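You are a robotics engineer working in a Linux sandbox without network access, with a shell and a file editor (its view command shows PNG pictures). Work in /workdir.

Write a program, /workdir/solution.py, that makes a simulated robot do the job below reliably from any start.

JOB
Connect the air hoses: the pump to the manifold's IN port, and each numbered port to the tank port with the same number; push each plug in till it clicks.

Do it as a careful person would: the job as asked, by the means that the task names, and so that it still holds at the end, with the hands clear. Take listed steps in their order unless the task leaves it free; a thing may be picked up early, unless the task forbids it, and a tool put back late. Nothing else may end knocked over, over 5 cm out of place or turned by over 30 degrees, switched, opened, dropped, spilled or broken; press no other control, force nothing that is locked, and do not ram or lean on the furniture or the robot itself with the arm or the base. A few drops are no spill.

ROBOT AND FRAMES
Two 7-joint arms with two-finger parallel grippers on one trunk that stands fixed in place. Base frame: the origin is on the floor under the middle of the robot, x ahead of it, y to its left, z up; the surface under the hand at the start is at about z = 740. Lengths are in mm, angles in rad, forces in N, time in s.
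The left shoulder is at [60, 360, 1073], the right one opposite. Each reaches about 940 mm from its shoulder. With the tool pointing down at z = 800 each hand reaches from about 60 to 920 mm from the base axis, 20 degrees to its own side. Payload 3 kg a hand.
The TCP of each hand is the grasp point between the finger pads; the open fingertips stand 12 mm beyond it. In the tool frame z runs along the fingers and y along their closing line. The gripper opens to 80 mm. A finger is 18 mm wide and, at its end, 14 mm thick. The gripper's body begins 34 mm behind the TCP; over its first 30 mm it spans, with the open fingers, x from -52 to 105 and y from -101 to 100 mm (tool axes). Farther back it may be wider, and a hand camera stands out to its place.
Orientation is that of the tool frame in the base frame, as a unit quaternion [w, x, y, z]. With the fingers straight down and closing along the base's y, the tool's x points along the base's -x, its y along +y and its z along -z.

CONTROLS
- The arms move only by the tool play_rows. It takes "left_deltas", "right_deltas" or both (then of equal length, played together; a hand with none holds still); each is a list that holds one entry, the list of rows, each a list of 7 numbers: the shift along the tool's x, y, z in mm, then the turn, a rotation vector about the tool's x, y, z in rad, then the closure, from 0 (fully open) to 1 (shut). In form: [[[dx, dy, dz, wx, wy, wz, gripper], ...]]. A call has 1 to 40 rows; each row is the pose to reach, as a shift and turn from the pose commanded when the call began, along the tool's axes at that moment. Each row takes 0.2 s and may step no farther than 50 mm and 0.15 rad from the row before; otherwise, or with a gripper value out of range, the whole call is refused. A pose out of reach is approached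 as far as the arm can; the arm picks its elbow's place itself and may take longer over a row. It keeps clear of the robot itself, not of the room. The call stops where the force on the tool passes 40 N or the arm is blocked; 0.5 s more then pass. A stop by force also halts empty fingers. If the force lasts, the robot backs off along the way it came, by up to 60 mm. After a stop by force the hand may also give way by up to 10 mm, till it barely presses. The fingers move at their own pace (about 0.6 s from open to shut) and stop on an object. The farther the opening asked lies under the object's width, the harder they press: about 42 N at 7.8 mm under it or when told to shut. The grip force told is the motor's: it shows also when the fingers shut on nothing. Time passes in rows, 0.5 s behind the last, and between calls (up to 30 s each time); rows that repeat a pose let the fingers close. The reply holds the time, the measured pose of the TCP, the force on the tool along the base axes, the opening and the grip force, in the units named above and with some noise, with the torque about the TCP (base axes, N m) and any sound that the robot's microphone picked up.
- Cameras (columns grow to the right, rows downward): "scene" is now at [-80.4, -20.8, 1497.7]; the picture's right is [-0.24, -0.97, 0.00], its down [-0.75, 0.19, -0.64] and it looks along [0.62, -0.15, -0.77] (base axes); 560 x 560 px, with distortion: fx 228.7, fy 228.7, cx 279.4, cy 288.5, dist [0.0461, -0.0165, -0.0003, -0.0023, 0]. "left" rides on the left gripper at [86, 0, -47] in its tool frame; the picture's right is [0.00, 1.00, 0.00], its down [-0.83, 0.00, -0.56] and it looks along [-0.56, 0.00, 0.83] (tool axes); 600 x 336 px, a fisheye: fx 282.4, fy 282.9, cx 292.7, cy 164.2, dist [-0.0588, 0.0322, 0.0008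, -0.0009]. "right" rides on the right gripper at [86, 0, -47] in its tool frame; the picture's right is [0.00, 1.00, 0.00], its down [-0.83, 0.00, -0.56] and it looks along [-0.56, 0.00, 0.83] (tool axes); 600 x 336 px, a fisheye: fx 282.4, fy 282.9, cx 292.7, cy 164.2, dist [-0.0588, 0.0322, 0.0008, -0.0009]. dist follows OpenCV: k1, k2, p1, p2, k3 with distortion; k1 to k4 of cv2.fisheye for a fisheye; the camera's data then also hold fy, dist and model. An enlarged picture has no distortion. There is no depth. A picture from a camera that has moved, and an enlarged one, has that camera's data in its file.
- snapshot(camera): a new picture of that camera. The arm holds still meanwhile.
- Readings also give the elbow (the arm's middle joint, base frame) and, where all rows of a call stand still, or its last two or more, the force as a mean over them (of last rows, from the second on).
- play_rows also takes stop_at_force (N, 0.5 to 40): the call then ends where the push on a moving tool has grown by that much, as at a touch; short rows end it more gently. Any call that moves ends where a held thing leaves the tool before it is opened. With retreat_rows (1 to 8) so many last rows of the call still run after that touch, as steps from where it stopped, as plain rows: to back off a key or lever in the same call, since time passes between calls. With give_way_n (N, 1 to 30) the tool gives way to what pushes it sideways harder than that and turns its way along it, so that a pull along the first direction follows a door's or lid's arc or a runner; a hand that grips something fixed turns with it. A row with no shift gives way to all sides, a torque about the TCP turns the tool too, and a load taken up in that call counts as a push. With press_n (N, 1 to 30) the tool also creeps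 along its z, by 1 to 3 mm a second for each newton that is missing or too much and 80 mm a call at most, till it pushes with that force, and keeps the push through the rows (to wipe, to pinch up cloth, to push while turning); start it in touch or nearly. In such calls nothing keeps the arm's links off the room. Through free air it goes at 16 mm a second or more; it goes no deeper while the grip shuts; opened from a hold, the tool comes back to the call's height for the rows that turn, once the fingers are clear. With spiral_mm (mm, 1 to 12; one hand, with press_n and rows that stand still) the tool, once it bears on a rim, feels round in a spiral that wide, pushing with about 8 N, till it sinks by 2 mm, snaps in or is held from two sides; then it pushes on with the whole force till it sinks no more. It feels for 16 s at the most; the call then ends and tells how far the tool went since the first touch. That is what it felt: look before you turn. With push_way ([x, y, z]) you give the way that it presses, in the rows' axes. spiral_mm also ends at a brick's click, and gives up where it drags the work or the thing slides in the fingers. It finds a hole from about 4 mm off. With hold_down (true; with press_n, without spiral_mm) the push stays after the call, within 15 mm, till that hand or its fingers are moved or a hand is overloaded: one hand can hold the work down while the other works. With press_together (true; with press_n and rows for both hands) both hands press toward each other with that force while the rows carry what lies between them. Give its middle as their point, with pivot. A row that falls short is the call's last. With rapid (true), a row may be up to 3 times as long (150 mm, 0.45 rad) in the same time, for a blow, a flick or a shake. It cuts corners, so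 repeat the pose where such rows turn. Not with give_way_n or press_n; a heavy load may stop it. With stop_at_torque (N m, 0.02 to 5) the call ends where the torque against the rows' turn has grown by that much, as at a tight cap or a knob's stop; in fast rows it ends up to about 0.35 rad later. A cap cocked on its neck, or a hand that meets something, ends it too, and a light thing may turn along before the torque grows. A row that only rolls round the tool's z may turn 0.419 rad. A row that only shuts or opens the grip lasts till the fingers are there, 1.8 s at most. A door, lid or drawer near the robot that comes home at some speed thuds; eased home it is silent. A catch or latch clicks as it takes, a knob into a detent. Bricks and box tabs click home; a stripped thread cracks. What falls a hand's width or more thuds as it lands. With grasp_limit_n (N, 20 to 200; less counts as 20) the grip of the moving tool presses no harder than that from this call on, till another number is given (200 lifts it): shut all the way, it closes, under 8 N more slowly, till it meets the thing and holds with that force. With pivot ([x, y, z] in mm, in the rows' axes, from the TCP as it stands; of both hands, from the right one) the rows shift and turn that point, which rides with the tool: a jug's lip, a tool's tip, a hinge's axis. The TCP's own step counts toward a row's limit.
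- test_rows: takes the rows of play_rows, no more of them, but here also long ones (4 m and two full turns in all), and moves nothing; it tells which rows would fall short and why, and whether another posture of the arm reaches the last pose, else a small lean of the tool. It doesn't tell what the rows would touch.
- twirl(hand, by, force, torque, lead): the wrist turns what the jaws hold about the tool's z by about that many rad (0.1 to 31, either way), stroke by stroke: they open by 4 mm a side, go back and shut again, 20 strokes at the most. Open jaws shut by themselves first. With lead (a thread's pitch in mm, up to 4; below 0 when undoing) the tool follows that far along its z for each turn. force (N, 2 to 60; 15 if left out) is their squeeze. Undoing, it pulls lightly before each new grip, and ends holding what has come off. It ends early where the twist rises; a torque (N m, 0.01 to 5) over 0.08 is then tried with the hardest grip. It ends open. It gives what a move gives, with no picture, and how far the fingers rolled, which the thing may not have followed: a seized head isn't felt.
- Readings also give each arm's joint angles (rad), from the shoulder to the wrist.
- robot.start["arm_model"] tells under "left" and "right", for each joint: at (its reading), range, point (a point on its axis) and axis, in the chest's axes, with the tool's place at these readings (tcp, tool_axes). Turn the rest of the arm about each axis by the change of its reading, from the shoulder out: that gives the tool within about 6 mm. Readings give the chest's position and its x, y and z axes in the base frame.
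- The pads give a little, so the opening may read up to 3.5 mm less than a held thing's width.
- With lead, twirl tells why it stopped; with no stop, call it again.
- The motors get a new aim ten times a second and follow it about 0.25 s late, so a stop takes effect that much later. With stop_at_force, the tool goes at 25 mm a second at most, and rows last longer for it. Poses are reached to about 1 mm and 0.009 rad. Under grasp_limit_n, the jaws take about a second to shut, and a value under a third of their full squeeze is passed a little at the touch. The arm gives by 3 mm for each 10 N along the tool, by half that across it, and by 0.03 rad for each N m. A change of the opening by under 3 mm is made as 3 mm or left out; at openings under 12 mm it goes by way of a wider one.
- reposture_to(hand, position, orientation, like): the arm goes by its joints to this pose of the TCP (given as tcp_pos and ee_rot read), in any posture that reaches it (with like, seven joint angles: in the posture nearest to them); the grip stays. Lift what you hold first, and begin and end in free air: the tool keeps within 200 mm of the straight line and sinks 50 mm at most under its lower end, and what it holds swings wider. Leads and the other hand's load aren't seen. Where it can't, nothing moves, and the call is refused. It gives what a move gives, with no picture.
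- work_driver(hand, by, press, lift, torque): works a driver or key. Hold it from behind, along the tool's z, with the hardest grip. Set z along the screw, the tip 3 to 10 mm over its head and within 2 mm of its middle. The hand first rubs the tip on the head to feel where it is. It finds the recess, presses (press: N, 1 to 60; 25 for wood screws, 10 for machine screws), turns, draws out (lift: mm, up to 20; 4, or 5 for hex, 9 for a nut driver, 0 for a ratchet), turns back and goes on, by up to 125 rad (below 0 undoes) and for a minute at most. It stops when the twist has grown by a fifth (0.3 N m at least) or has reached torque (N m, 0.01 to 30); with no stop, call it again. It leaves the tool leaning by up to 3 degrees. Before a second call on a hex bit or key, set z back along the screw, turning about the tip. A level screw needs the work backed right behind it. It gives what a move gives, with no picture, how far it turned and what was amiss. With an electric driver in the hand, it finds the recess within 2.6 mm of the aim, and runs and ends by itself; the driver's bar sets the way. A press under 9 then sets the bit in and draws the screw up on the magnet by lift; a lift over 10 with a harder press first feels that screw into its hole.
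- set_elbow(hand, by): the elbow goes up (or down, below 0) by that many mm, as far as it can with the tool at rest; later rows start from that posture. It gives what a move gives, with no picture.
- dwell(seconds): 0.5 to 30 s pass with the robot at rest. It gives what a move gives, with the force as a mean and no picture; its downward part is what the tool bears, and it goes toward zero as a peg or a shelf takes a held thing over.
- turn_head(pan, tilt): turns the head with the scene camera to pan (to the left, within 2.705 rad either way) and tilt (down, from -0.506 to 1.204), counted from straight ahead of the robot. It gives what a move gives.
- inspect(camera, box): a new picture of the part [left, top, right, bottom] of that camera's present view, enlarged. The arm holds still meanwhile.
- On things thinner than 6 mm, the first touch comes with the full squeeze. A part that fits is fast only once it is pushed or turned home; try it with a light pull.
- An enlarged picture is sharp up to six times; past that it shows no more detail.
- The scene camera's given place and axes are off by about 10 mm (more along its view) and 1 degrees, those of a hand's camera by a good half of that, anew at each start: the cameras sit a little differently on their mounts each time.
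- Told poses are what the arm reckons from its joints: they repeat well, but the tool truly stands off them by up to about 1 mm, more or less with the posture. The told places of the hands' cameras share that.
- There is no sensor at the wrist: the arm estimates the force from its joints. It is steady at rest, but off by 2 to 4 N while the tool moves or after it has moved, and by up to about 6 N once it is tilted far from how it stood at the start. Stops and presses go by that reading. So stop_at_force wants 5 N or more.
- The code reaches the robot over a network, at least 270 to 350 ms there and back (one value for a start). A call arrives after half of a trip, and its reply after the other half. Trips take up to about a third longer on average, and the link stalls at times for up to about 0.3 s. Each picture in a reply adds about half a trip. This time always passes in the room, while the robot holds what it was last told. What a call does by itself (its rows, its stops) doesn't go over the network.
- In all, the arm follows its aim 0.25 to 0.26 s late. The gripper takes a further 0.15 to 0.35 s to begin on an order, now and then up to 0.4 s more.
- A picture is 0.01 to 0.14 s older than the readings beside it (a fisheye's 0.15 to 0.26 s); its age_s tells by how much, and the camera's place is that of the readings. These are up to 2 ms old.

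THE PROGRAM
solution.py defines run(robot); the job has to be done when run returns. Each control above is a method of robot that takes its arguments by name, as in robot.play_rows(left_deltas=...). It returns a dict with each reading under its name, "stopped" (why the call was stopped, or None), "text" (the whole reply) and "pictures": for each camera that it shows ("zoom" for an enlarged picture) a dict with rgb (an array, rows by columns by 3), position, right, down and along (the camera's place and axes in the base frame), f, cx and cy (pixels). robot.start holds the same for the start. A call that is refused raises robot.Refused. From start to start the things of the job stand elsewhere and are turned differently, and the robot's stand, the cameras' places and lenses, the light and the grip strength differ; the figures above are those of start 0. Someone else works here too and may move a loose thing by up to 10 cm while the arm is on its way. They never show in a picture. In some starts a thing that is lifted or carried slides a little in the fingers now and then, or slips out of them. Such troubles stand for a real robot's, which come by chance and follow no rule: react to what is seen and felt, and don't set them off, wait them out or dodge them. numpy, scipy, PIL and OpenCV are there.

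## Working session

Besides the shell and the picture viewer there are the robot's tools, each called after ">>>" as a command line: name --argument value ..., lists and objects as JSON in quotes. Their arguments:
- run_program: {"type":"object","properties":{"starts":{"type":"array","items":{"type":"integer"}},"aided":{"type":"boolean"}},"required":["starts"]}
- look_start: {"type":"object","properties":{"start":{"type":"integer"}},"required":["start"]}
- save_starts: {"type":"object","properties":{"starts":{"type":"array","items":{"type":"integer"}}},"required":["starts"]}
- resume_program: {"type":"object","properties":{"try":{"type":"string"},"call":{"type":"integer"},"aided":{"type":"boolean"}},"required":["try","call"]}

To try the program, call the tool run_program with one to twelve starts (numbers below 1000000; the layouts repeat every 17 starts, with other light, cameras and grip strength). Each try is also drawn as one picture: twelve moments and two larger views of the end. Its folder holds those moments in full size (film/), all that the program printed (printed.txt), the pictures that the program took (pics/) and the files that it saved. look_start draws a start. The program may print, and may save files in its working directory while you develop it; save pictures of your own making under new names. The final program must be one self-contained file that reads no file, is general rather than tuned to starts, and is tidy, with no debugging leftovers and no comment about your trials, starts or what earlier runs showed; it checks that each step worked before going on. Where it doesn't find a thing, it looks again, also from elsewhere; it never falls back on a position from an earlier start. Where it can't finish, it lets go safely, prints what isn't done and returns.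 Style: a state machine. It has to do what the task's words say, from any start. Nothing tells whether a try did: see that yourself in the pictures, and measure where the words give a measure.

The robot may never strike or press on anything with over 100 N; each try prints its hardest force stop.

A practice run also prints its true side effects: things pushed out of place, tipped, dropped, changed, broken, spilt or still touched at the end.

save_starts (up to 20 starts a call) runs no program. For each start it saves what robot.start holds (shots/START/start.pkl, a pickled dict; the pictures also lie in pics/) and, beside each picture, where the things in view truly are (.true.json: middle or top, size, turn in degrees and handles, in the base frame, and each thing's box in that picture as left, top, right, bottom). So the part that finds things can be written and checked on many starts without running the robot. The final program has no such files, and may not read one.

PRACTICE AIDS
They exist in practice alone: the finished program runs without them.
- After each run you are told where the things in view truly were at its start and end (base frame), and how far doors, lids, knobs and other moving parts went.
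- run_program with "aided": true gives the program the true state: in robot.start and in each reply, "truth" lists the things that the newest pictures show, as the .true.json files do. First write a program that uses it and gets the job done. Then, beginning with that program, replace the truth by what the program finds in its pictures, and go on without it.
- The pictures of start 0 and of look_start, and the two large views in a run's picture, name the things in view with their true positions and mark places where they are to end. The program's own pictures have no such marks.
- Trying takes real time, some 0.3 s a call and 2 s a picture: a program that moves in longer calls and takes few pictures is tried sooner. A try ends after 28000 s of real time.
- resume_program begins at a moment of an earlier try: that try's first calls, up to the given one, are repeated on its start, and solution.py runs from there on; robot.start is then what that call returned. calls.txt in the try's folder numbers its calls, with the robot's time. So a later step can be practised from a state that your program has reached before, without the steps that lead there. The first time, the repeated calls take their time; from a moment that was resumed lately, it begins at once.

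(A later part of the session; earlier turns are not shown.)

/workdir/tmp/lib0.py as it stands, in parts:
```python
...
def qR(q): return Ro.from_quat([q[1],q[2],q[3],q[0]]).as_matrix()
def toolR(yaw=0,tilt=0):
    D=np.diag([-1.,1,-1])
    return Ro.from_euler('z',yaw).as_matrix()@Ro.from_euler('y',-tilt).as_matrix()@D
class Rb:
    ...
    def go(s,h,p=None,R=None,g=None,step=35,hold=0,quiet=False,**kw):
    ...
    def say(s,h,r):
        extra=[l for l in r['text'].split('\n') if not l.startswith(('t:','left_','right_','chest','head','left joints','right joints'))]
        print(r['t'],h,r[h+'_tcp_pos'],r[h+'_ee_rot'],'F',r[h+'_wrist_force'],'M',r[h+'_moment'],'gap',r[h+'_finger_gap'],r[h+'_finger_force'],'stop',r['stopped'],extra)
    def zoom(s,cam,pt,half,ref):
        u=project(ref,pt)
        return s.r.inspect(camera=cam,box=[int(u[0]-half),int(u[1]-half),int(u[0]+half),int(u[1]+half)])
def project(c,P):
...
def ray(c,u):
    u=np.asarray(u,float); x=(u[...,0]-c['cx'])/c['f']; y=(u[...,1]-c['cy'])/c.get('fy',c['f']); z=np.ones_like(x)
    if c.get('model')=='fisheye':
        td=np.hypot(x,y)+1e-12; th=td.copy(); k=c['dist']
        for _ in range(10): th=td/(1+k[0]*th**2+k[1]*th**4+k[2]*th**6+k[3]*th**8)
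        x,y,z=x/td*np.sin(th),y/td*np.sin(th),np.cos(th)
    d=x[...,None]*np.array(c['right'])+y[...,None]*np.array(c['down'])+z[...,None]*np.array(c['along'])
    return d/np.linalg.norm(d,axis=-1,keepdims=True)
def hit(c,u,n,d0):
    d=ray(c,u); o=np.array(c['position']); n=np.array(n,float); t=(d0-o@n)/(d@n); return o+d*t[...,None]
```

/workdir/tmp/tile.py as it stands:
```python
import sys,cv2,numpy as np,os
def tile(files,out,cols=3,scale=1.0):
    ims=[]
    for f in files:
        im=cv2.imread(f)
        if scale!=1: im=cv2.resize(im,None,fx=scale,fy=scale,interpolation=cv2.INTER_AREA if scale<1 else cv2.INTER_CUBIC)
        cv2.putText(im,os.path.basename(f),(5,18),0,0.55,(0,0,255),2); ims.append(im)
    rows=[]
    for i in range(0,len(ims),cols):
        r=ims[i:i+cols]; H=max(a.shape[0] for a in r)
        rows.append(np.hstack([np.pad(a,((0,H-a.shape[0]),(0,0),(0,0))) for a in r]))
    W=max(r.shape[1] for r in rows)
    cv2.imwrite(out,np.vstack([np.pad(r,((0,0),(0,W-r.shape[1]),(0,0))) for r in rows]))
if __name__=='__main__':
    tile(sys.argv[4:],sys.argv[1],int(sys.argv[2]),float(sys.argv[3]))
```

```bash
cd /workdir; P=runs/005_start0/pics; ls $P; cat > tmp/grid.py <<'E'
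import sys; sys.path.insert(0,'tmp')
from lib0 import *
import glob
fs=sorted(glob.glob('runs/005_start0/pics/*zoom.png'))
poses=[([480.2,-200.6,1079.3],[-0.217,0.777,0.568,-0.161])]*2+[([479.6,-200.7,1079.9],[-0.266,0.148,0.952,0.042])]*2
out=[]
for i,(f,(p,q)) in enumerate(zip(fs,poses)):
    c=json.load(open(f[:-4]+'.json')); im=cv2.imread(f); R=qR(q); p=np.array(p)
    s=4; a=np.arange(-110,130,1/s); z=np.arange(-200,40,1/s)
    A,Z=np.meshgrid(a,z)
    P=p+A[...,None]*R[:,0 if i<2 else 1]+Z[...,None]*R[:,2]
    u=project(c,P).astype(np.float32)
    o=cv2.remap(im,u[...,0],u[...,1],cv2.INTER_CUBIC)
    for v in range(-100,130,20):
        cv2.line(o,((v+110)*s,0),((v+110)*s,2000),(0,0,255) if v==0 else (0,200,0),1); cv2.putText(o,str(v),((v+110)*s,12),0,0.45,(0,0,255),1)
    for v in range(-200,40,20):
        cv2.line(o,(0,(v+200)*s),(2000,(v+200)*s),(0,0,255) if v==0 else (0,200,0),1); cv2.putText(o,str(v),(0,(v+200)*s),0,0.45,(0,0,255),1)
    out.append(o)
cv2.imwrite('tmp/a.png',np.hstack([out[0],out[2]]))
cv2.imwrite('tmp/b.png',np.hstack([out[1][400:,150:800],out[3][400:,150:800]]))
E
python3 tmp/grid.py
```

```text
000_left.json
000_left.png
000_right.json
000_right.png
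000_scene.json
000_scene.png
004_scene.json
004_scene.png
005_zoom.json
005_zoom.png
006_zoom.json
006_zoom.png
008_scene.json
008_scene.png
009_zoom.json
009_zoom.png
010_zoom.json
010_zoom.png
```

View /workdir/tmp/a.png

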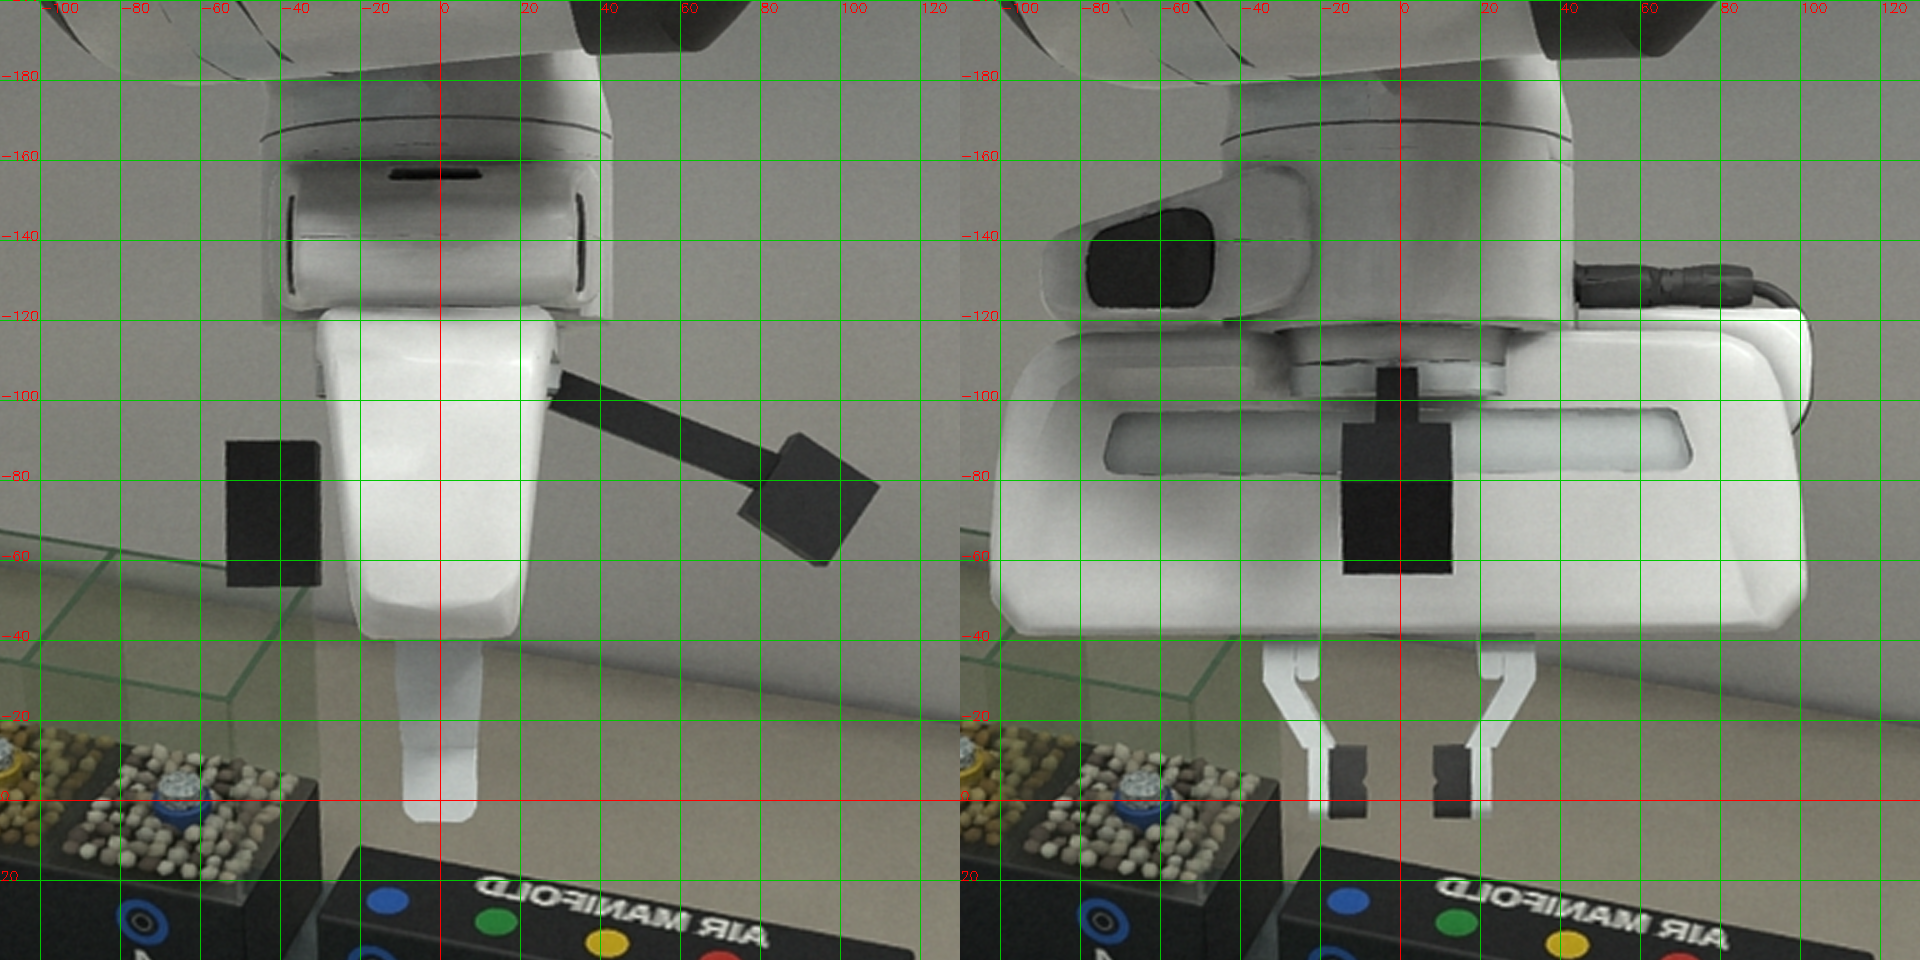

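```bash
cd /workdir; cat > tmp/m1.py <<'E'
import sys; sys.path.insert(0,'tmp')
from lib0 import *
def L(n): return json.load(open(f'runs/003_start0/pics/{n}.json'))
c=L('006_zoom')
print('tankR',hit(c,[[129,465],[405,465],[92,465],[166,465],[129,431],[129,499],[260,357],[260,525]],[1,0,0],739))
c=L('022_zoom')
print('tankL',hit(c,[[164,468],[440,468],[300,361],[300,526]],[1,0,0],735))
c1=L('010_zoom');c2=L('013_zoom')
def tri(obs):
    A=np.zeros((3,3));b=np.zeros(3)
    for c,u in obs:
        d=ray(c,u);M=np.eye(3)-np.outer(d,d);A+=M;b+=M@np.array(c['position'])
    return np.linalg.solve(A,b)
for u1,u2 in(([145,461],[142,489]),([289,461],[293,489]),([435,461],[445,489])): print(tri([(c1,u1),(c2,u2)]))
print(hit(c1,[[145,461],[289,461],[435,461],[253,461],[326,461],[289,532]],[1,0,0],737))
c=L('017_zoom')
print(hit(c,[[80,315],[152,315],[357,315],[410,315],[250,263],[250,366],[120,294],[120,337]],[0,0,1],751.5))
E
python3 tmp/m1.py
```

```text
tankR [[ 739.  -499.6  781.2]
 [ 739.  -410.2  781.2]
 [ 739.  -511.6  781.2]
 [ 739.  -487.6  781.2]
 [ 739.  -502.4  769. ]
 [ 739.  -497.1  792.1]
 [ 739.  -458.5  736.8]
 [ 739.  -456.7  799.7]]
tankL [[735.   53.7 782.4]
 [735.  140.1 782.5]
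 [735.   97.7 740.3]
 [735.   95.7 799.8]]
[ 736.  -273.7  781.9]
[ 736.1 -227.9  781.9]
[ 736.3 -181.5  781.8]
[[ 737.  -274.3  781.3]
 [ 737.  -227.9  781.4]
 [ 737.  -180.8  781.4]
 [ 737.  -239.5  781.4]
 [ 737.  -216.   781.4]
 [ 737.  -228.2  803. ]]
[[ 565.7 -521.3  751.5]
 [ 565.7 -512.3  751.5]
 [ 565.8 -486.7  751.5]
 [ 565.8 -480.1  751.5]
 [ 557.7 -500.   751.5]
 [ 574.2 -500.2  751.5]
 [ 562.4 -516.   751.5]
 [ 569.3 -516.6  751.5]]
```

```bash
cd /workdir; cat > tmp/ring0.py <<'E'
from scipy.optimize import least_squares
from scipy.ndimage import map_coordinates
def find_rings(pic):
    rgb=cv2.GaussianBlur(pic['rgb'],(0,0),0.8); found=[]
    for chan in (rgb.max(2),rgb.min(2)):
        for th in range(40,220,15):
            cs,hier=cv2.findContours((chan>th).astype(np.uint8),cv2.RETR_CCOMP,cv2.CHAIN_APPROX_NONE)
            for i,c in enumerate(cs):
                j=hier[0][i][3]
                if j<0 or len(c)<14: continue
                o=cs[j]
                if not 0.22<cv2.contourArea(c)/max(1,cv2.contourArea(o))<0.55: continue
                ei,eo=cv2.fitEllipse(c),cv2.fitEllipse(o)
                a=cv2.contourArea(o)/(np.pi*eo[1][0]*eo[1][1]/4)
                if abs(a-1)>0.04 or np.hypot(*np.subtract(ei[0],eo[0]))>0.08*max(eo[1]) or min(eo[1])<0.3*max(eo[1]): continue
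                found.append((eo[0][0],eo[0][1],max(eo[1])/2))
    out=[]
    for f in sorted(found,key=lambda f:-f[2]):
        if all(np.hypot(f[0]-g[0],f[1]-g[1])>g[2] for g in out): out.append(f)
    return out
def fit_ring(pic,C,n,R0=11.):
    n=np.array(n,float); a=np.cross([0,0,1.],n); a/=np.linalg.norm(a); b=np.cross(n,a)
    o=np.array(pic['position']); img=cv2.GaussianBlur(pic['rgb'].astype(np.float32),(0,0),0.7)
    ang=np.linspace(0,2*np.pi,90,endpoint=False); D=np.cos(ang)[:,None]*a+np.sin(ang)[:,None]*b
    for w in (3,1.5,1.2):
        rr=np.arange(R0-w,R0+w,0.05)
        u=project(pic,C+D[:,None]*rr[None,:,None]).astype(np.float32)
        S=cv2.remap(img,u[...,0],u[...,1],cv2.INTER_LINEAR)
        dcol=np.median(S[:,0],0)-np.median(S[:,-1],0); s=S@dcol/(dcol@dcol)
        g=np.clip(-np.gradient(s,axis=1),0,None)**2
        r=(g*rr).sum(1)/(g.sum(1)+1e-12)
        f=lambda x:np.hypot(r*np.cos(ang)-x[0],r*np.sin(ang)-x[1])-x[2]
        x=least_squares(f,[0,0,R0],loss='cauchy',f_scale=0.1).x
        C=C+x[0]*a+x[1]*b; C=o+(C-o)*R0/x[2]
    return C,np.median(abs(f(x)))
E
cat tmp/lib0.py tmp/ring0.py - > solution.py <<'E'
def run(robot):
    b=Rb(robot)
    b.go('left',[450,350,1050],toolR())
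    T=np.array([737,-228,783.])
    for h,T in (('right',np.array([737,-228,783.])),('left',np.array([737,0,783.]))):
      for yaw,tilt,roll,dist in ((0,0.3,0,220),(0.6,0.1,0,220),(-0.6,0.1,0,220),(0,0.35,0.4,230),(0,0.35,-0.4,230),(0,0.0,0,220),(0,0.55,0,230)):
        R=toolR(yaw,tilt); R=R@Ro.from_rotvec(np.array([-0.56,0,0.83])*roll).as_matrix()
        view=R@np.array([-0.64,0,0.77])
        p=T-view*dist-R@[86,0,-47]
        b.go(h,p,R,g=0)
        robot.inspect(camera=h,box=[190,100,400,260])
      b.go(h,[450,-450 if h=='right' else 350,1000],toolR())
E
```

```text
(no output)
```

>>> run_program --starts '[0]' --aided true

```text
start 0: the program ran to its end; ended at 48 s after 31 calls; force stops 0; side effects: none; picture: runs/006_start0/film.png
truly, at the start (base frame, mm): green air hose middle [687.0, -126.0, 748.0]; hose plug middle [685.0, 144.0, 751.0], turned -164.0 degrees; hose plug middle [688.0, -395.0, 752.0], turned -32.0 degrees; green air hose middle [649.0, -226.0, 748.0]; hose plug middle [648.0, 44.0, 751.0], turned -164.0 degrees; hose plug middle [651.0, -495.0, 752.0], turned -32.0 degrees; green air hose middle [611.0, -126.0, 748.0]; hose plug middle [609.0, 143.0, 751.0], turned -164.0 degrees; hose plug middle [612.0, -395.0, 751.0], turned -9.0 degrees; green air hose middle [573.0, -226.0, 748.0]; hose plug middle [572.0, 43.0, 751.0], turned -156.0 degrees; hose plug middle [575.0, -496.0, 751.0], turned -9.0 degrees; green air hose middle [535.0, -126.0, 748.0]; hose plug middle [533.0, 143.0, 751.0], turned -155.0 degrees; hose plug middle [536.0, -396.0, 751.0], turned -9.0 degrees; blue and yellow twin tank middle [784.0, -450.0, 822.0], turned -90.0 degrees
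truly, at the end (base frame, mm): green air hose middle [687.0, -126.0, 748.0]; hose plug middle [685.0, 144.0, 751.0], turned -164.0 degrees; hose plug middle [688.0, -395.0, 752.0], turned -32.0 degrees; green air hose middle [649.0, -226.0, 748.0]; hose plug middle [648.0, 44.0, 751.0], turned -164.0 degrees; hose plug middle [651.0, -495.0, 752.0], turned -32.0 degrees; green air hose middle [611.0, -126.0, 748.0]; hose plug middle [609.0, 143.0, 751.0], turned -164.0 degrees; hose plug middle [612.0, -395.0, 751.0], turned -9.0 degrees; green air hose middle [573.0, -226.0, 748.0]; hose plug middle [572.0, 43.0, 751.0], turned -156.0 degrees; hose plug middle [575.0, -496.0, 751.0], turned -9.0 degrees; green air hose middle [535.0, -126.0, 748.0]; hose plug middle [533.0, 143.0, 751.0], turned -155.0 degrees; hose plug middle [536.0, -396.0, 751.0], turned -9.0 degrees; teal t-shirt middle [711.0, 329.0, 774.0], its own corners (two of the hem, then the upper outer ends) [[723.0, 297.0, 752.0], [729.0, 323.0, 745.0], [797.0, 388.0, 745.0], [612.0, 302.0, 746.0]], the middle of its top edge [694.0, 373.0, 746.0], 21% lying open
2.5 left [450.1, 349.7, 1049.6] [0.0, 0.0, 1.0, -0.002] F [1.4, -0.9, 0.9] M [0.05, 0.15, -0.08] gap 80.1 0.1 stop None []
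5.1 right [648.5, -228.4, 883.6] [0.148, -0.002, 0.989, -0.001] F [-1.0, 0.9, -0.7] M [-0.26, -0.03, -0.07] gap 80.1 0.1 stop None []
7.6 right [681.5, -266.5, 899.5] [0.049, -0.296, 0.954, 0.014] F [0.4, 1.5, -0.4] M [-0.24, 0.15, -0.06] gap 80.1 0.1 stop None []
11.0 right [681.6, -190.5, 899.1] [0.047, 0.296, 0.954, -0.015] F [-0.6, -0.7, 0.1] M [-0.07, -0.02, 0.04] gap 80.1 0.2 stop None []
13.3 right [634.1, -236.5, 882.7] [0.171, 0.142, 0.965, 0.139] F [1.5, -0.3, -2.3] M [0.03, 0.13, 0.01] gap 80.1 0.1 stop None []
16.0 right [634.2, -220.4, 882.8] [0.17, -0.141, 0.965, -0.139] F [-0.4, -0.3, -1.6] M [-0.18, -0.06, 0.17] gap 80.1 0.1 stop None []
18.4 right [682.2, -228.8, 905.2] [0.0, 0.002, 1.0, 0.0] F [-0.5, -2.3, 0.2] M [0.11, 0.15, 0.05] gap 80.1 0.0 stop None []
20.9 right [616.6, -228.2, 861.3] [0.271, -0.001, 0.963, 0.002] F [0.7, 0.9, -2.0] M [-0.25, -0.01, -0.07] gap 80.1 0.1 stop None []
24.0 right [448.8, -450.5, 999.9] [0.002, -0.002, 1.0, 0.0] F [1.5, 0.0, -1.0] M [-0.1, 0.25, -0.01] gap 80.1 0.0 stop None []
28.1 left [649.3, 0.6, 884.1] [0.149, -0.002, 0.989, 0.002] F [-0.6, -0.1, -1.3] M [-0.02, -0.06, 0.14] gap 80.1 0.0 stop None []
31.4 left [682.8, -38.1, 899.5] [0.049, -0.295, 0.954, 0.014] F [0.0, 2.9, 0.4] M [-0.28, 0.13, -0.01] gap 80.1 0.1 stop None []
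34.8 left [682.1, 38.2, 899.0] [0.049, 0.295, 0.954, -0.014] F [1.4, 2.6, 1.3] M [-0.25, 0.24, 0.06] gap 80.1 0.1 stop None []
37.2 left [634.7, -8.8, 883.4] [0.173, 0.143, 0.965, 0.138] F [-0.5, -1.1, 0.6] M [0.13, 0.09, 0.13] gap 80.1 0.1 stop None []
39.9 left [634.1, 8.8, 883.2] [0.173, -0.142, 0.965, -0.138] F [-1.1, -0.8, -0.6] M [0.07, -0.11, 0.16] gap 80.1 0.0 stop None []
42.2 left [682.8, -0.2, 905.8] [-0.003, 0.001, 1.0, -0.001] F [-0.2, -0.5, 0.2] M [0.02, 0.02, 0.02] gap 80.1 0.0 stop None []
44.6 left [616.7, -0.7, 861.6] [0.272, 0.001, 0.962, -0.002] F [0.1, 0.3, -0.6] M [-0.03, 0.12, 0.21] gap 80.1 0.0 stop None []
48.3 left [449.7, 350.1, 999.8] [0.001, -0.001, 1.0, -0.002] F [0.6, -1.4, -0.5] M [0.24, 0.06, 0.14] gap 80.1 0.1 stop None []
```

```bash
cd /workdir; python3 tmp/tile.py tmp/a.png 5 0.6 runs/006_start0/pics/*zoom.png
```

```text
(no output)
```

View /workdir/tmp/a.png

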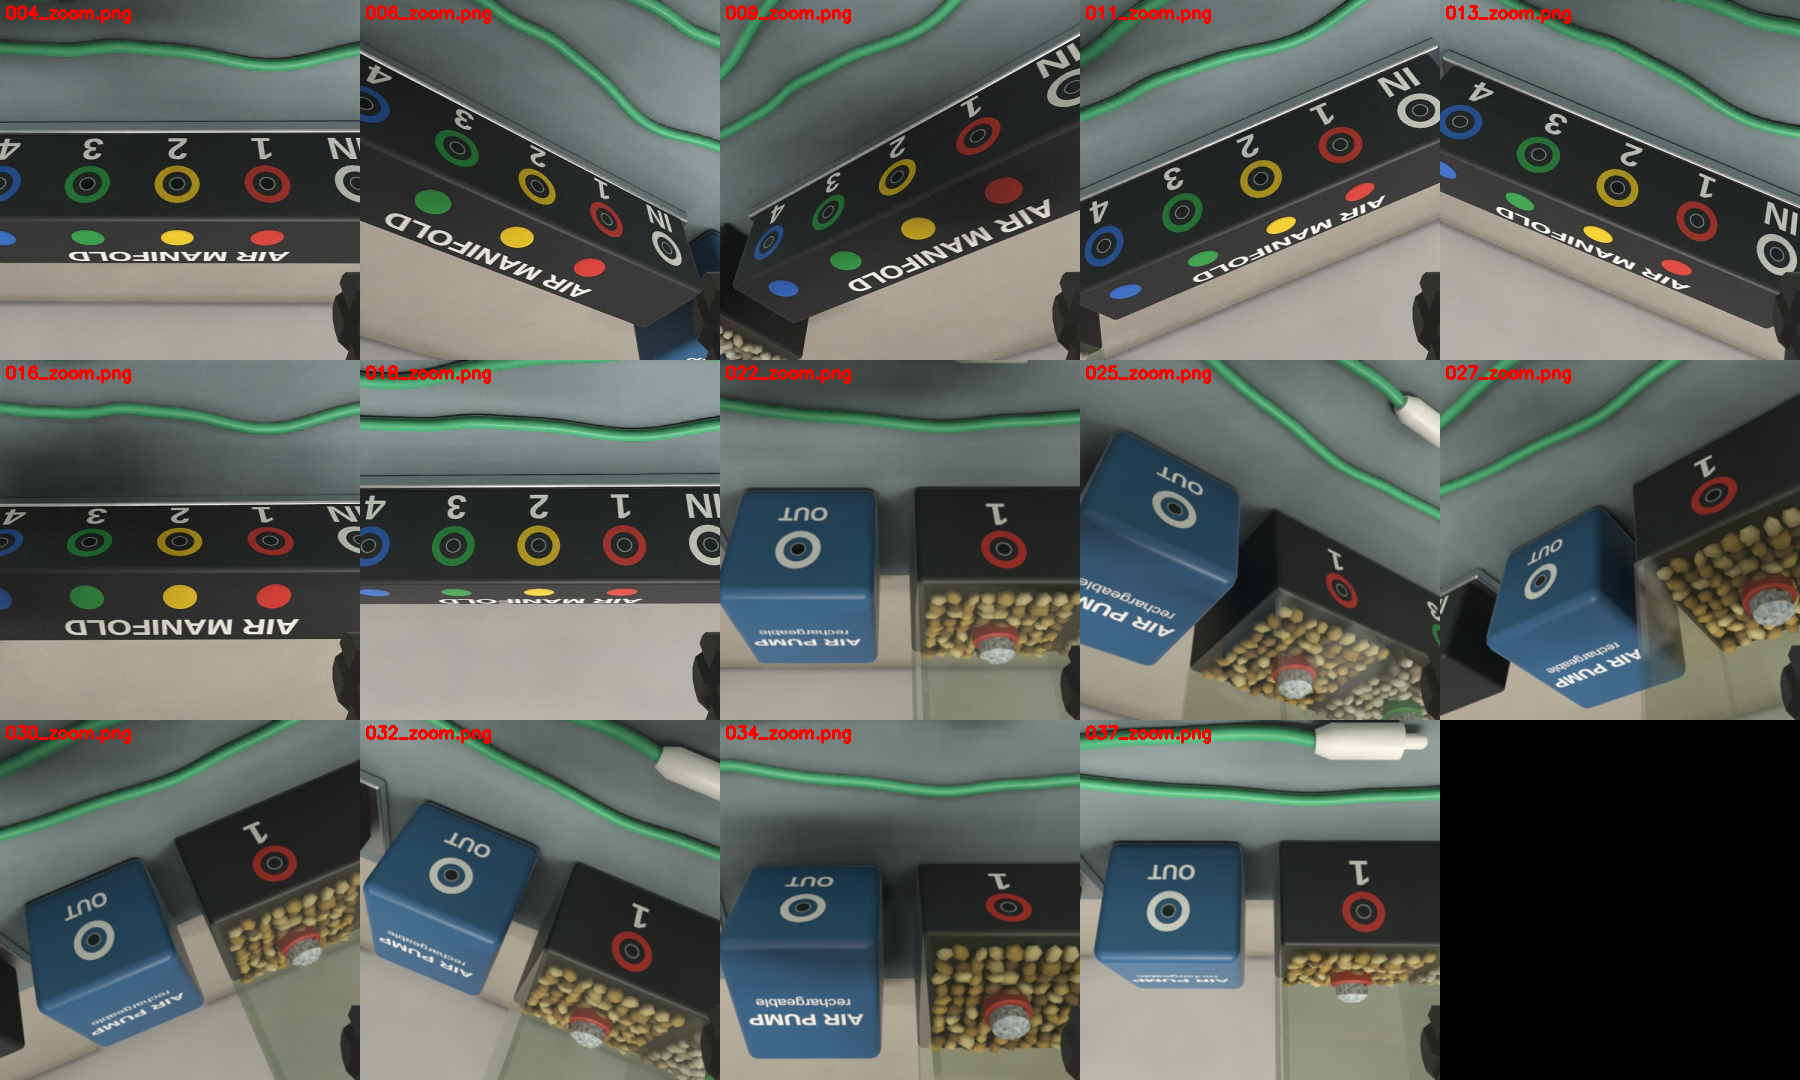

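```bash
cd /workdir; cat > tmp/ba.py <<'E'
import sys,glob; sys.path.insert(0,'tmp')
exec(open('tmp/lib0.py').read()); exec(open('tmp/ring0.py').read())
np.set_printoptions(precision=2)
def load(f):
    c=json.load(open(f[:-4]+'.json')); c['rgb']=cv2.imread(f)[...,::-1].copy(); return c
fs=sorted(glob.glob('runs/006_start0/pics/*zoom.png'))
for grp in (fs[:7],fs[7:]):
    obs=[];pts=[]
    for f in grp:
        c=load(f); A=np.stack([c['right'],c['down'],c['along']],1)
        for u in find_rings(c):
            P=hit(c,u[:2],[1,0,0],737)
            C,e=fit_ring(c,P,[-1,0,0],11.5)
            k=[i for i,p in enumerate(pts) if np.linalg.norm(p-P)<22]
            if not k: pts.append(P); k=[len(pts)-1]
            obs.append((k[0],np.array(c['position']),A,A.T@(C-c['position'])))
            #print(f[-12:],P,C,round(e,3))
    def res(x):
        dR=Ro.from_rotvec(x[3:6]).as_matrix(); P=x[7:].reshape(-1,3); out=[]
        for k,o,A,v in obs:
            w=dR.T@(A.T@(P[k]-o)-x[:3]); e=w-v*x[6]; n=v/np.linalg.norm(v)
            out.append(e-0.8*n*(e@n))
        return np.concatenate(out)
    s=least_squares(res,np.r_[np.zeros(6),1,np.ravel(pts)])
    print('dt',s.x[:3],'drot deg',np.degrees(s.x[3:6]),'R',11.5*s.x[6],'rms',np.sqrt(np.mean(s.fun**2)),np.abs(s.fun).max(),len(obs))
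    cov=np.linalg.inv(s.jac.T@s.jac)*0.2**2; print('sd',np.sqrt(np.diag(cov))[:10])
    print(s.x[7:].reshape(-1,3))
E
python3 tmp/ba.py
```

```text
dt [  2.28  11.05 119.46] drot deg [-2.41 -0.12 -1.97] R 5.336338938011347 rms 0.527878259749959 1.908226158923564 34
sd [0.67 0.67 3.22 0.01 0.01 0.01 0.01 0.31 0.74 0.34]
[[ 736.14 -204.88  785.42]
 [ 737.85 -247.1   786.19]
 [ 737.02 -225.97  785.8 ]
 [ 743.8  -238.4   802.03]
 [ 736.07 -182.57  784.79]
 [ 739.06 -245.46  808.39]
 [ 739.81 -269.73  786.16]
 [ 742.33 -230.59  806.41]]
dt [ 0.14  9.93 89.17] drot deg [-0.44  0.61 -0.83] R 6.743257230342128 rms 0.5516583783616416 2.091338946087676 21
sd [1.03 0.9  4.51 0.01 0.01 0.02 0.02 0.48 1.17 0.53]
[[735.7   34.85 784.09]
 [736.8  -26.38 784.33]
 [735.26 -21.47 772.3 ]]
```

```bash
cd /workdir; sed -i 's/            k=\[i for/            if np.linalg.norm(C-P)>30 or e>0.2: print("rej",f[-12:],P,C,e); continue\n            k=[i for/' tmp/ba.py; python3 tmp/ba.py
```

```text
rej 004_zoom.png [ 737.   -253.65  817.86] [ 737.05 -254.49  817.95] 0.3530192178673959
rej 006_zoom.png [ 737.  -273.6  833.1] [ 738.8  -273.02  831.9 ] 0.41916601811821064
rej 009_zoom.png [ 737.   -231.92  829.75] [ 739.9  -233.61  827.9 ] 0.4994570904969713
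rej 011_zoom.png [ 737.   -249.08  815.52] [ 742.53 -250.33  813.13] 0.30549001465026215
rej 013_zoom.png [ 737.   -257.68  818.41] [ 750.47 -259.01  811.89] 0.37054319254427437
rej 016_zoom.png [ 737.   -253.05  831.42] [ 740.24 -252.85  828.89] 0.37768060272181003
dt [11.18  7.87 11.03] drot deg [-0.42 -1.89 -0.2 ] R 10.660998539557161 rms 0.1676216099983204 0.5413985511391055 28
sd [1.18 0.78 5.86 0.   0.01 0.01 0.03 0.34 1.31 0.4 ]
[[ 736.74 -180.7   787.85]
 [ 736.87 -265.99  788.69]
 [ 736.76 -223.25  788.31]
 [ 736.67 -138.32  787.55]
 [ 737.2  -309.29  788.85]]
rej 022_zoom.png [737.   -39.74 757.28] [732.11 -39.25 760.55] 0.4255301674445686
rej 025_zoom.png [737.  -38.7 757.3] [739.52 -37.51 753.43] 0.47263126653508447
rej 027_zoom.png [737.   -42.49 752.18] [726.29 -32.94 766.36] 0.3507519804427117
rej 030_zoom.png [737.   -37.54 756.46] [733.49 -36.25 760.42] 0.261163211809313
rej 032_zoom.png [737.   -40.23 759.33] [724.93 -39.02 766.73] 0.37941112875042293
rej 034_zoom.png [737.   -39.75 754.89] [727.22 -37.86 767.45] 0.3552232864753808
rej 037_zoom.png [737.   -38.98 758.63] [751.29 -41.86 752.6 ] 0.39210369203489037
dt [ 2.73  4.95 12.61] drot deg [-0.05 -0.01 -0.53] R 10.483424114510818 rms 0.11150470335726895 0.30003185075137634 14
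sd [1.41 1.13 6.93 0.   0.01 0.01 0.03 0.57 1.8  0.71]
[[734.87  54.66 785.46]
 [735.68 -41.06 785.92]]
```

```bash
cd /workdir; sed -i "s#^for grp in .*#G='runs/003_start0/pics/'\nfor grp in (fs[:7]+[G+'006_zoom.png',G+'010_zoom.png',G+'013_zoom.png'],fs[7:]+[G+'022_zoom.png',G+'025_zoom.png']):#; s/print(\"rej\",f\[-12:\],P,C,e); //" tmp/ba.py; python3 tmp/ba.py
```

```text
dt [8.49 7.33 4.22] drot deg [-0.46 -1.05  0.38] R 10.993304591201275 rms 0.16528637184451764 0.6144164008391821 36
sd [0.72 0.57 0.36 0.   0.   0.   0.   0.25 0.17 0.23]
[[ 736.63 -179.15  788.63]
 [ 736.87 -267.12  788.32]
 [ 736.71 -223.07  788.5 ]
 [ 736.51 -135.32  788.9 ]
 [ 737.21 -311.56  787.9 ]
 [ 738.3  -492.03  788.38]
 [ 738.12 -407.97  788.36]]
dt [2.9  4.27 0.94] drot deg [-0.01  0.02 -0.1 ] R 11.05985754257844 rms 0.11277695085873575 0.34119264991947423 17
sd [0.89 0.82 0.36 0.   0.   0.   0.   0.29 0.19 0.3 ]
[[735.01  57.68 786.04]
 [735.4  -43.31 785.92]
 [735.32 141.9  785.61]]
```

```bash
cd /workdir; cat tmp/lib0.py tmp/ring0.py - > solution.py <<'E'
def run(robot):
    b=Rb(robot); th=np.radians(33)
    b.go('left',[450,350,1050],toolR())
    sc=robot.start['pictures']['scene']
    def plugs(r): print([t['centre'] for t in r['truth'] if t['name']=='hose plug'])
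    Rp=toolR(-np.pi/2,th)
    b.go('right',[688,-385,860],Rp,g=0.6)
    robot.inspect(camera='right',box=[210,190,376,336])
    b.go('right',[688,-385,775])
    robot.snapshot(camera='right')
    r=b.go('right',[688,-385,752],step=1.5,stop_at_force=5)
    p=np.array(r['right_tcp_pos']); b.say('right',robot.dwell(seconds=0.5))
    b.go('right',[688,-385,p[2]+1.5],Rp)
    b.go('right',g=1,hold=2)
    robot.snapshot(camera='right'); robot.inspect(camera='right',box=[230,200,360,336])
    b.go('right',[688,-385,830])
    plugs(robot.snapshot(camera='right')); robot.inspect(camera='right',box=[230,200,360,336])
    b.zoom('scene',[650,-380,780],40,sc)
    Ri=toolR(0,th)
    b.go('right',[680,-408,830],Ri)
    b.go('right',[738-9-21-10,-408,786+9.5],Ri)
    plugs(robot.snapshot(camera='right')); robot.inspect(camera='right',box=[230,200,360,336])
    b.zoom('scene',[650,-380,780],40,sc)
    w=Ri.T@[1,0,0]
    r=robot.play_rows(right_deltas=[[[0,0,0,0,0,0,1]]*10],press_n=25,spiral_mm=4,push_way=list(map(float,w))); b.say('right',r)
    b.P['right']=(np.array(r['right_tcp_pos']),Ri)
    plugs(robot.snapshot(camera='right')); robot.inspect(camera='right',box=[230,200,360,336])
    b.go('right',g=0.65,hold=1)
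    b.go('right',b.P['right'][0]+[-20,0,60])
    b.go('right',[600,-408,900],toolR())
    plugs(robot.snapshot(camera='right'))
    b.go('right',[450,-500,1000],toolR())
    b.zoom('scene',[650,-250,780],70,sc)
E
```

```text
(no output)
```

>>> run_program --starts '[0]' --aided true

```text
start 0: the program crashed; ended at 9 s after 6 calls; force stops 2, the hardest at 97 N; side effects: twin tank b is still touched; picture: runs/007_start0/film.png
truly, at the start (base frame, mm): green air hose middle [687.0, -126.0, 748.0]; hose plug middle [685.0, 144.0, 751.0], turned -164.0 degrees; hose plug middle [688.0, -395.0, 752.0], turned -32.0 degrees; green air hose middle [649.0, -226.0, 748.0]; hose plug middle [648.0, 44.0, 751.0], turned -164.0 degrees; hose plug middle [651.0, -495.0, 752.0], turned -32.0 degrees; green air hose middle [611.0, -126.0, 748.0]; hose plug middle [609.0, 143.0, 751.0], turned -164.0 degrees; hose plug middle [612.0, -395.0, 751.0], turned -9.0 degrees; green air hose middle [573.0, -226.0, 748.0]; hose plug middle [572.0, 43.0, 751.0], turned -156.0 degrees; hose plug middle [575.0, -496.0, 751.0], turned -9.0 degrees; green air hose middle [535.0, -126.0, 748.0]; hose plug middle [533.0, 143.0, 751.0], turned -155.0 degrees; hose plug middle [536.0, -396.0, 751.0], turned -9.0 degrees; blue and yellow twin tank middle [784.0, -450.0, 822.0], turned -90.0 degrees
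truly, at the end (base frame, mm): green air hose middle [687.0, -126.0, 748.0]; hose plug middle [685.0, 144.0, 751.0], turned -162.0 degrees; hose plug middle [688.0, -395.0, 751.0], turned -6.0 degrees; green air hose middle [649.0, -226.0, 748.0]; hose plug middle [648.0, 44.0, 751.0], turned -162.0 degrees; hose plug middle [651.0, -495.0, 751.0], turned -6.0 degrees; green air hose middle [611.0, -126.0, 748.0]; hose plug middle [609.0, 143.0, 751.0], turned -162.0 degrees; hose plug middle [612.0, -395.0, 751.0], turned -6.0 degrees; green air hose middle [573.0, -226.0, 748.0]; hose plug middle [572.0, 43.0, 751.0], turned -148.0 degrees; hose plug middle [575.0, -496.0, 751.0], turned -6.0 degrees; green air hose middle [535.0, -126.0, 748.0]; hose plug middle [533.0, 143.0, 751.0], turned -145.0 degrees; hose plug middle [536.0, -396.0, 751.0], turned -6.0 degrees; blue and yellow twin tank middle [784.0, -450.0, 822.0], turned -90.0 degrees
2.5 left [450.0, 350.5, 1049.5] [0.0, 0.001, 1.0, -0.002] F [1.0, -0.6, 1.0] M [0.07, 0.13, -0.06] gap 80.1 0.1 stop None []
6.2 right [678.4, -385.3, 871.0] [0.192, 0.656, 0.705, -0.191] F [-1.8, 2.6, 2.9] M [-0.16, -0.03, 0.1] gap 31.7 0.0 stop stopped in row 14 (right hand): the force on the tool passed its limit at 97 N (the readings are from after the stop); the commanded pose is now the measured one ['stops so far: 1, the hardest at 97 N', 'stopped in row 14 (right hand): the force on the tool passed its limit at 97 N (the readings are from after the stop); the commanded pose is now the measured one']
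7.9 right [681.8, -382.7, 867.6] [0.2, 0.655, 0.706, -0.18] F [-2.0, 3.5, 3.1] M [-0.29, -0.06, 0.17] gap 31.7 0.0 stop stopped in row 2 (right hand): the force on the tool passed its limit at 40 N (the readings are from after the stop); the commanded pose is now the measured one ['stops so far: 2, the hardest at 97 N', 'stopped in row 2 (right hand): the force on the tool passed its limit at 40 N (the readings are from after the stop); the commanded pose is now the measured one']
Traceback (most recent call last):
  File "solution.py", line 98, in run
    r=b.go('right',[688,-385,752],step=1.5,stop_at_force=5)
  File "solution.py", line 22, in go
    r=s.r.play_rows(**{h+'_deltas':[[list(map(float,x)) for x in rows]]},**kw)
Refused: the rows must be a list of 1 to 40 entries
```

```bash
cd /workdir; cat runs/007_start0/printed.txt | head -12;  python3 tmp/tile.py tmp/a.png 4 0.75 $(ls runs/007_start0/pics/*.png | tail -n +4)
```

```text
2.5 left [450.0, 350.5, 1049.5] [0.0, 0.001, 1.0, -0.002] F [1.0, -0.6, 1.0] M [0.07, 0.13, -0.06] gap 80.1 0.1 stop None []
6.2 right [678.4, -385.3, 871.0] [0.192, 0.656, 0.705, -0.191] F [-1.8, 2.6, 2.9] M [-0.16, -0.03, 0.1] gap 31.7 0.0 stop stopped in row 14 (right hand): the force on the tool passed its limit at 97 N (the readings are from after the stop); the commanded pose is now the measured one ['stops so far: 1, the hardest at 97 N', 'stopped in row 14 (right hand): the force on the tool passed its limit at 97 N (the readings are from after the stop); the commanded pose is now the measured one']
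7.9 right [681.8, -382.7, 867.6] [0.2, 0.655, 0.706, -0.18] F [-2.0, 3.5, 3.1] M [-0.29, -0.06, 0.17] gap 31.7 0.0 stop stopped in row 2 (right hand): the force on the tool passed its limit at 40 N (the readings are from after the stop); the commanded pose is now the measured one ['stops so far: 2, the hardest at 97 N', 'stopped in row 2 (right hand): the force on the tool passed its limit at 40 N (the readings are from after the stop); the commanded pose is now the measured one']
Traceback (most recent call last):
  File "solution.py", line 98, in run
    r=b.go('right',[688,-385,752],step=1.5,stop_at_force=5)
  File "solution.py", line 22, in go
    r=s.r.play_rows(**{h+'_deltas':[[list(map(float,x)) for x in rows]]},**kw)
```

View /workdir/tmp/a.png

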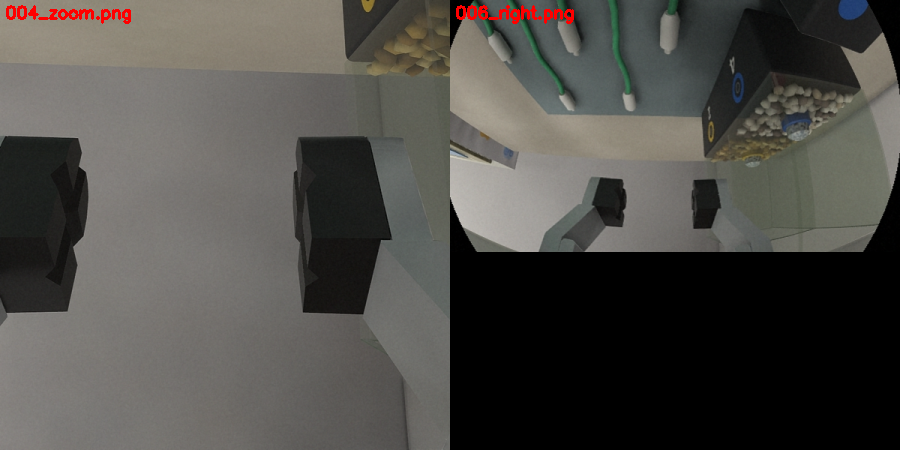

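```bash
cd /workdir; sed -i 's/688,-385/612,-385/g' solution.py; sed -i "s/    b.go('right',\[680,-408,830\],Ri)/    b.go('right',[612,-408,830],Ri); b.go('right',[680,-408,830],Ri)/" solution.py
```

```text
(no output)
```

>>> run_program --starts '[0]' --aided true

```text
start 0: the program ran to its end; ended at 47 s after 30 calls; force stops 0; side effects: none; picture: runs/008_start0/film.png
truly, at the start (base frame, mm): green air hose middle [687.0, -126.0, 748.0]; hose plug middle [685.0, 144.0, 751.0], turned -164.0 degrees; hose plug middle [688.0, -395.0, 752.0], turned -32.0 degrees; green air hose middle [649.0, -226.0, 748.0]; hose plug middle [648.0, 44.0, 751.0], turned -164.0 degrees; hose plug middle [651.0, -495.0, 752.0], turned -32.0 degrees; green air hose middle [611.0, -126.0, 748.0]; hose plug middle [609.0, 143.0, 751.0], turned -164.0 degrees; hose plug middle [612.0, -395.0, 751.0], turned -9.0 degrees; green air hose middle [573.0, -226.0, 748.0]; hose plug middle [572.0, 43.0, 751.0], turned -156.0 degrees; hose plug middle [575.0, -496.0, 751.0], turned -9.0 degrees; green air hose middle [535.0, -126.0, 748.0]; hose plug middle [533.0, 143.0, 751.0], turned -155.0 degrees; hose plug middle [536.0, -396.0, 751.0], turned -9.0 degrees; blue and yellow twin tank middle [784.0, -450.0, 822.0], turned -90.0 degrees
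truly, at the end (base frame, mm): green air hose middle [687.0, -126.0, 748.0]; hose plug middle [685.0, 144.0, 751.0], turned -83.0 degrees; hose plug middle [688.0, -395.0, 751.0], turned -129.0 degrees; green air hose middle [649.0, -226.0, 748.0]; hose plug middle [648.0, 44.0, 751.0], turned -166.0 degrees; hose plug middle [651.0, -495.0, 751.0], turned -6.0 degrees; green air hose middle [620.0, -212.0, 755.0]; hose plug middle [601.0, 36.0, 752.0], turned 167.0 degrees; hose plug middle [781.0, -382.0, 783.0], turned 120.0 degrees; green air hose middle [573.0, -226.0, 748.0]; hose plug middle [572.0, 43.0, 752.0], turned -136.0 degrees; hose plug middle [575.0, -496.0, 752.0], turned -5.0 degrees; green air hose middle [535.0, -127.0, 748.0]; hose plug middle [533.0, 143.0, 751.0], turned -131.0 degrees; hose plug middle [536.0, -396.0, 752.0], turned -175.0 degrees; teal t-shirt middle [711.0, 329.0, 774.0], its own corners (two of the hem, then the upper outer ends) [[723.0, 297.0, 752.0], [729.0, 323.0, 745.0], [797.0, 388.0, 745.0], [612.0, 302.0, 746.0]], the middle of its top edge [694.0, 373.0, 746.0], 21% lying open
 2.4] M [0.05, 0.15, 0.1] gap 31.7 0.1 stop None []
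14.2 right [612.2, -384.7, 761.7] [0.201, 0.677, 0.678, -0.202] F [-0.3, -0.6, 0.8] M [0.0, 0.23, 0.01] gap 31.7 0.2 stop None []
16.1 right [612.3, -384.5, 762.1] [0.202, 0.676, 0.678, -0.205] F [0.1, -0.7, 1.6] M [0.02, 0.16, -0.04] gap 11.4 42.1 stop None []
18.2 right [611.9, -384.6, 830.1] [0.202, 0.679, 0.675, -0.206] F [-0.7, -0.7, 0.3] M [0.05, 0.13, 0.06] gap 11.4 42.0 stop None []
[[685.0, 144.0, 751.0], [688.0, -395.0, 751.0], [648.0, 44.0, 751.0], [651.0, -495.0, 751.0], [609.0, 136.0, 752.0], [612.0, -395.0, 819.0], [572.0, 43.0, 751.0], [575.0, -496.0, 751.0], [533.0, 143.0, 751.0], [536.0, -396.0, 751.0]]
23.2 right [612.0, -407.7, 829.9] [0.282, 0.002, 0.959, -0.005] F [-0.6, 2.0, -0.3] M [-0.42, 0.07, -0.07] gap 11.4 41.5 stop None []
24.6 right [680.6, -407.2, 830.2] [0.283, 0.001, 0.959, -0.005] F [0.5, -0.4, -0.9] M [-0.11, 0.0, 0.13] gap 11.4 42.0 stop None []
25.8 right [698.5, -407.7, 795.5] [0.283, 0.002, 0.959, -0.005] F [0.2, 1.0, -1.0] M [-0.3, 0.0, -0.08] gap 11.4 42.1 stop None []
[[685.0, 144.0, 751.0], [688.0, -395.0, 751.0], [648.0, 44.0, 751.0], [651.0, -495.0, 751.0], [602.0, 40.0, 752.0], [709.0, -409.0, 785.0], [572.0, 43.0, 751.0], [575.0, -496.0, 751.0], [533.0, 143.0, 751.0], [536.0, -396.0, 752.0]]
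37.2 right [776.3, -382.2, 798.8] [0.239, 0.055, 0.969, -0.033] F [-8.4, 3.0, 0.2] M [-0.13, 0.03, -0.15] gap 11.2 42.0 stop None ['the right tool went since the first touch: [68.6, 25.2, 4.2]']
[[685.0, 144.0, 751.0], [688.0, -395.0, 751.0], [648.0, 44.0, 751.0], [651.0, -495.0, 751.0], [601.0, 34.0, 752.0], [785.0, -384.0, 789.0], [572.0, 43.0, 752.0], [575.0, -496.0, 752.0], [533.0, 143.0, 751.0], [536.0, -396.0, 752.0]]
41.0 right [775.3, -381.6, 797.7] [0.242, 0.065, 0.967, -0.037] F [-0.8, 1.7, -1.5] M [-0.35, -0.06, -0.12] gap 28.4 0.1 stop None []
42.3 right [764.5, -380.2, 859.8] [0.243, 0.054, 0.968, -0.03] F [0.6, 1.2, -1.9] M [-0.21, 0.05, 0.05] gap 28.4 0.0 stop None []
44.2 right [609.9, -386.6, 915.5] [-0.042, 0.056, 0.997, -0.012] F [1.0, -1.0, 0.1] M [0.1, 0.23, -0.06] gap 28.4 0.2 stop None []
[[685.0, 144.0, 751.0], [688.0, -395.0, 751.0], [648.0, 44.0, 751.0], [651.0, -495.0, 751.0], [601.0, 36.0, 752.0], [781.0, -382.0, 783.0], [572.0, 43.0, 752.0], [575.0, -496.0, 752.0], [533.0, 143.0, 751.0], [536.0, -396.0, 752.0]]
46.7 right [459.8, -457.9, 1030.3] [-0.041, 0.056, 0.998, -0.012] F [1.1, 0.3, -1.0] M [-0.05, 0.17, -0.01] gap 28.4 0.1 stop None []
```

```bash
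cd /workdir; cat runs/008_start0/printed.txt | head -9;  python3 tmp/tile.py tmp/a.png 4 0.75 $(ls runs/008_start0/pics/*.png | tail -n +4)
```

```text
2.5 left [450.0, 350.5, 1049.5] [0.0, 0.001, 1.0, -0.002] F [1.0, -0.6, 1.0] M [0.07, 0.13, -0.06] gap 80.1 0.1 stop None []
6.2 right [611.7, -386.0, 860.6] [0.2, 0.679, 0.677, -0.199] F [-0.9, 1.8, 0.3] M [-0.2, 0.05, 0.06] gap 31.7 0.0 stop None []
8.1 right [611.7, -385.8, 775.1] [0.201, 0.678, 0.679, -0.198] F [-0.8, 1.6, 0.5] M [-0.17, 0.02, 0.1] gap 31.7 0.0 stop None []
11.9 right [611.5, -385.7, 760.3] [0.199, 0.678, 0.679, -0.198] F [0.3, -0.1, 2.5] M [0.06, 0.14, 0.1] gap 31.7 0.0 stop stopped in row 12 (right hand): the force on the tool changed by as much as was asked; the commanded pose now lies on the row's line, as far along as the tool got ["stopped in row 12 (right hand): the force on the tool changed by as much as was asked; the commanded pose now lies on the row's line, as far along as the tool got"]
13.2 right [611.5, -385.6, 760.3] [0.199, 0.678, 0.679, -0.199] F [0.3, -0.4, 2.4] M [0.05, 0.15, 0.1] gap 31.7 0.1 stop None []
14.2 right [612.2, -384.7, 761.7] [0.201, 0.677, 0.678, -0.202] F [-0.3, -0.6, 0.8] M [0.0, 0.23, 0.01] gap 31.7 0.2 stop None []
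16.1 right [612.3, -384.5, 762.1] [0.202, 0.676, 0.678, -0.205] F [0.1, -0.7, 1.6] M [0.02, 0.16, -0.04] gap 11.4 42.1 stop None []
18.2 right [611.9, -384.6, 830.1] [0.202, 0.679, 0.675, -0.206] F [-0.7, -0.7, 0.3] M [0.05, 0.13, 0.06] gap 11.4 42.0 stop None []
[[685.0, 144.0, 751.0], [688.0, -395.0, 751.0], [648.0, 44.0, 751.0], [651.0, -495.0, 751.0], [609.0, 136.0, 752.0], [612.0, -395.0, 819.0], [572.0, 43.0, 751.0], [575.0, -496.0, 751.0], [533.0, 143.0, 751.0], [536.0, -396.0, 751.0]]
```

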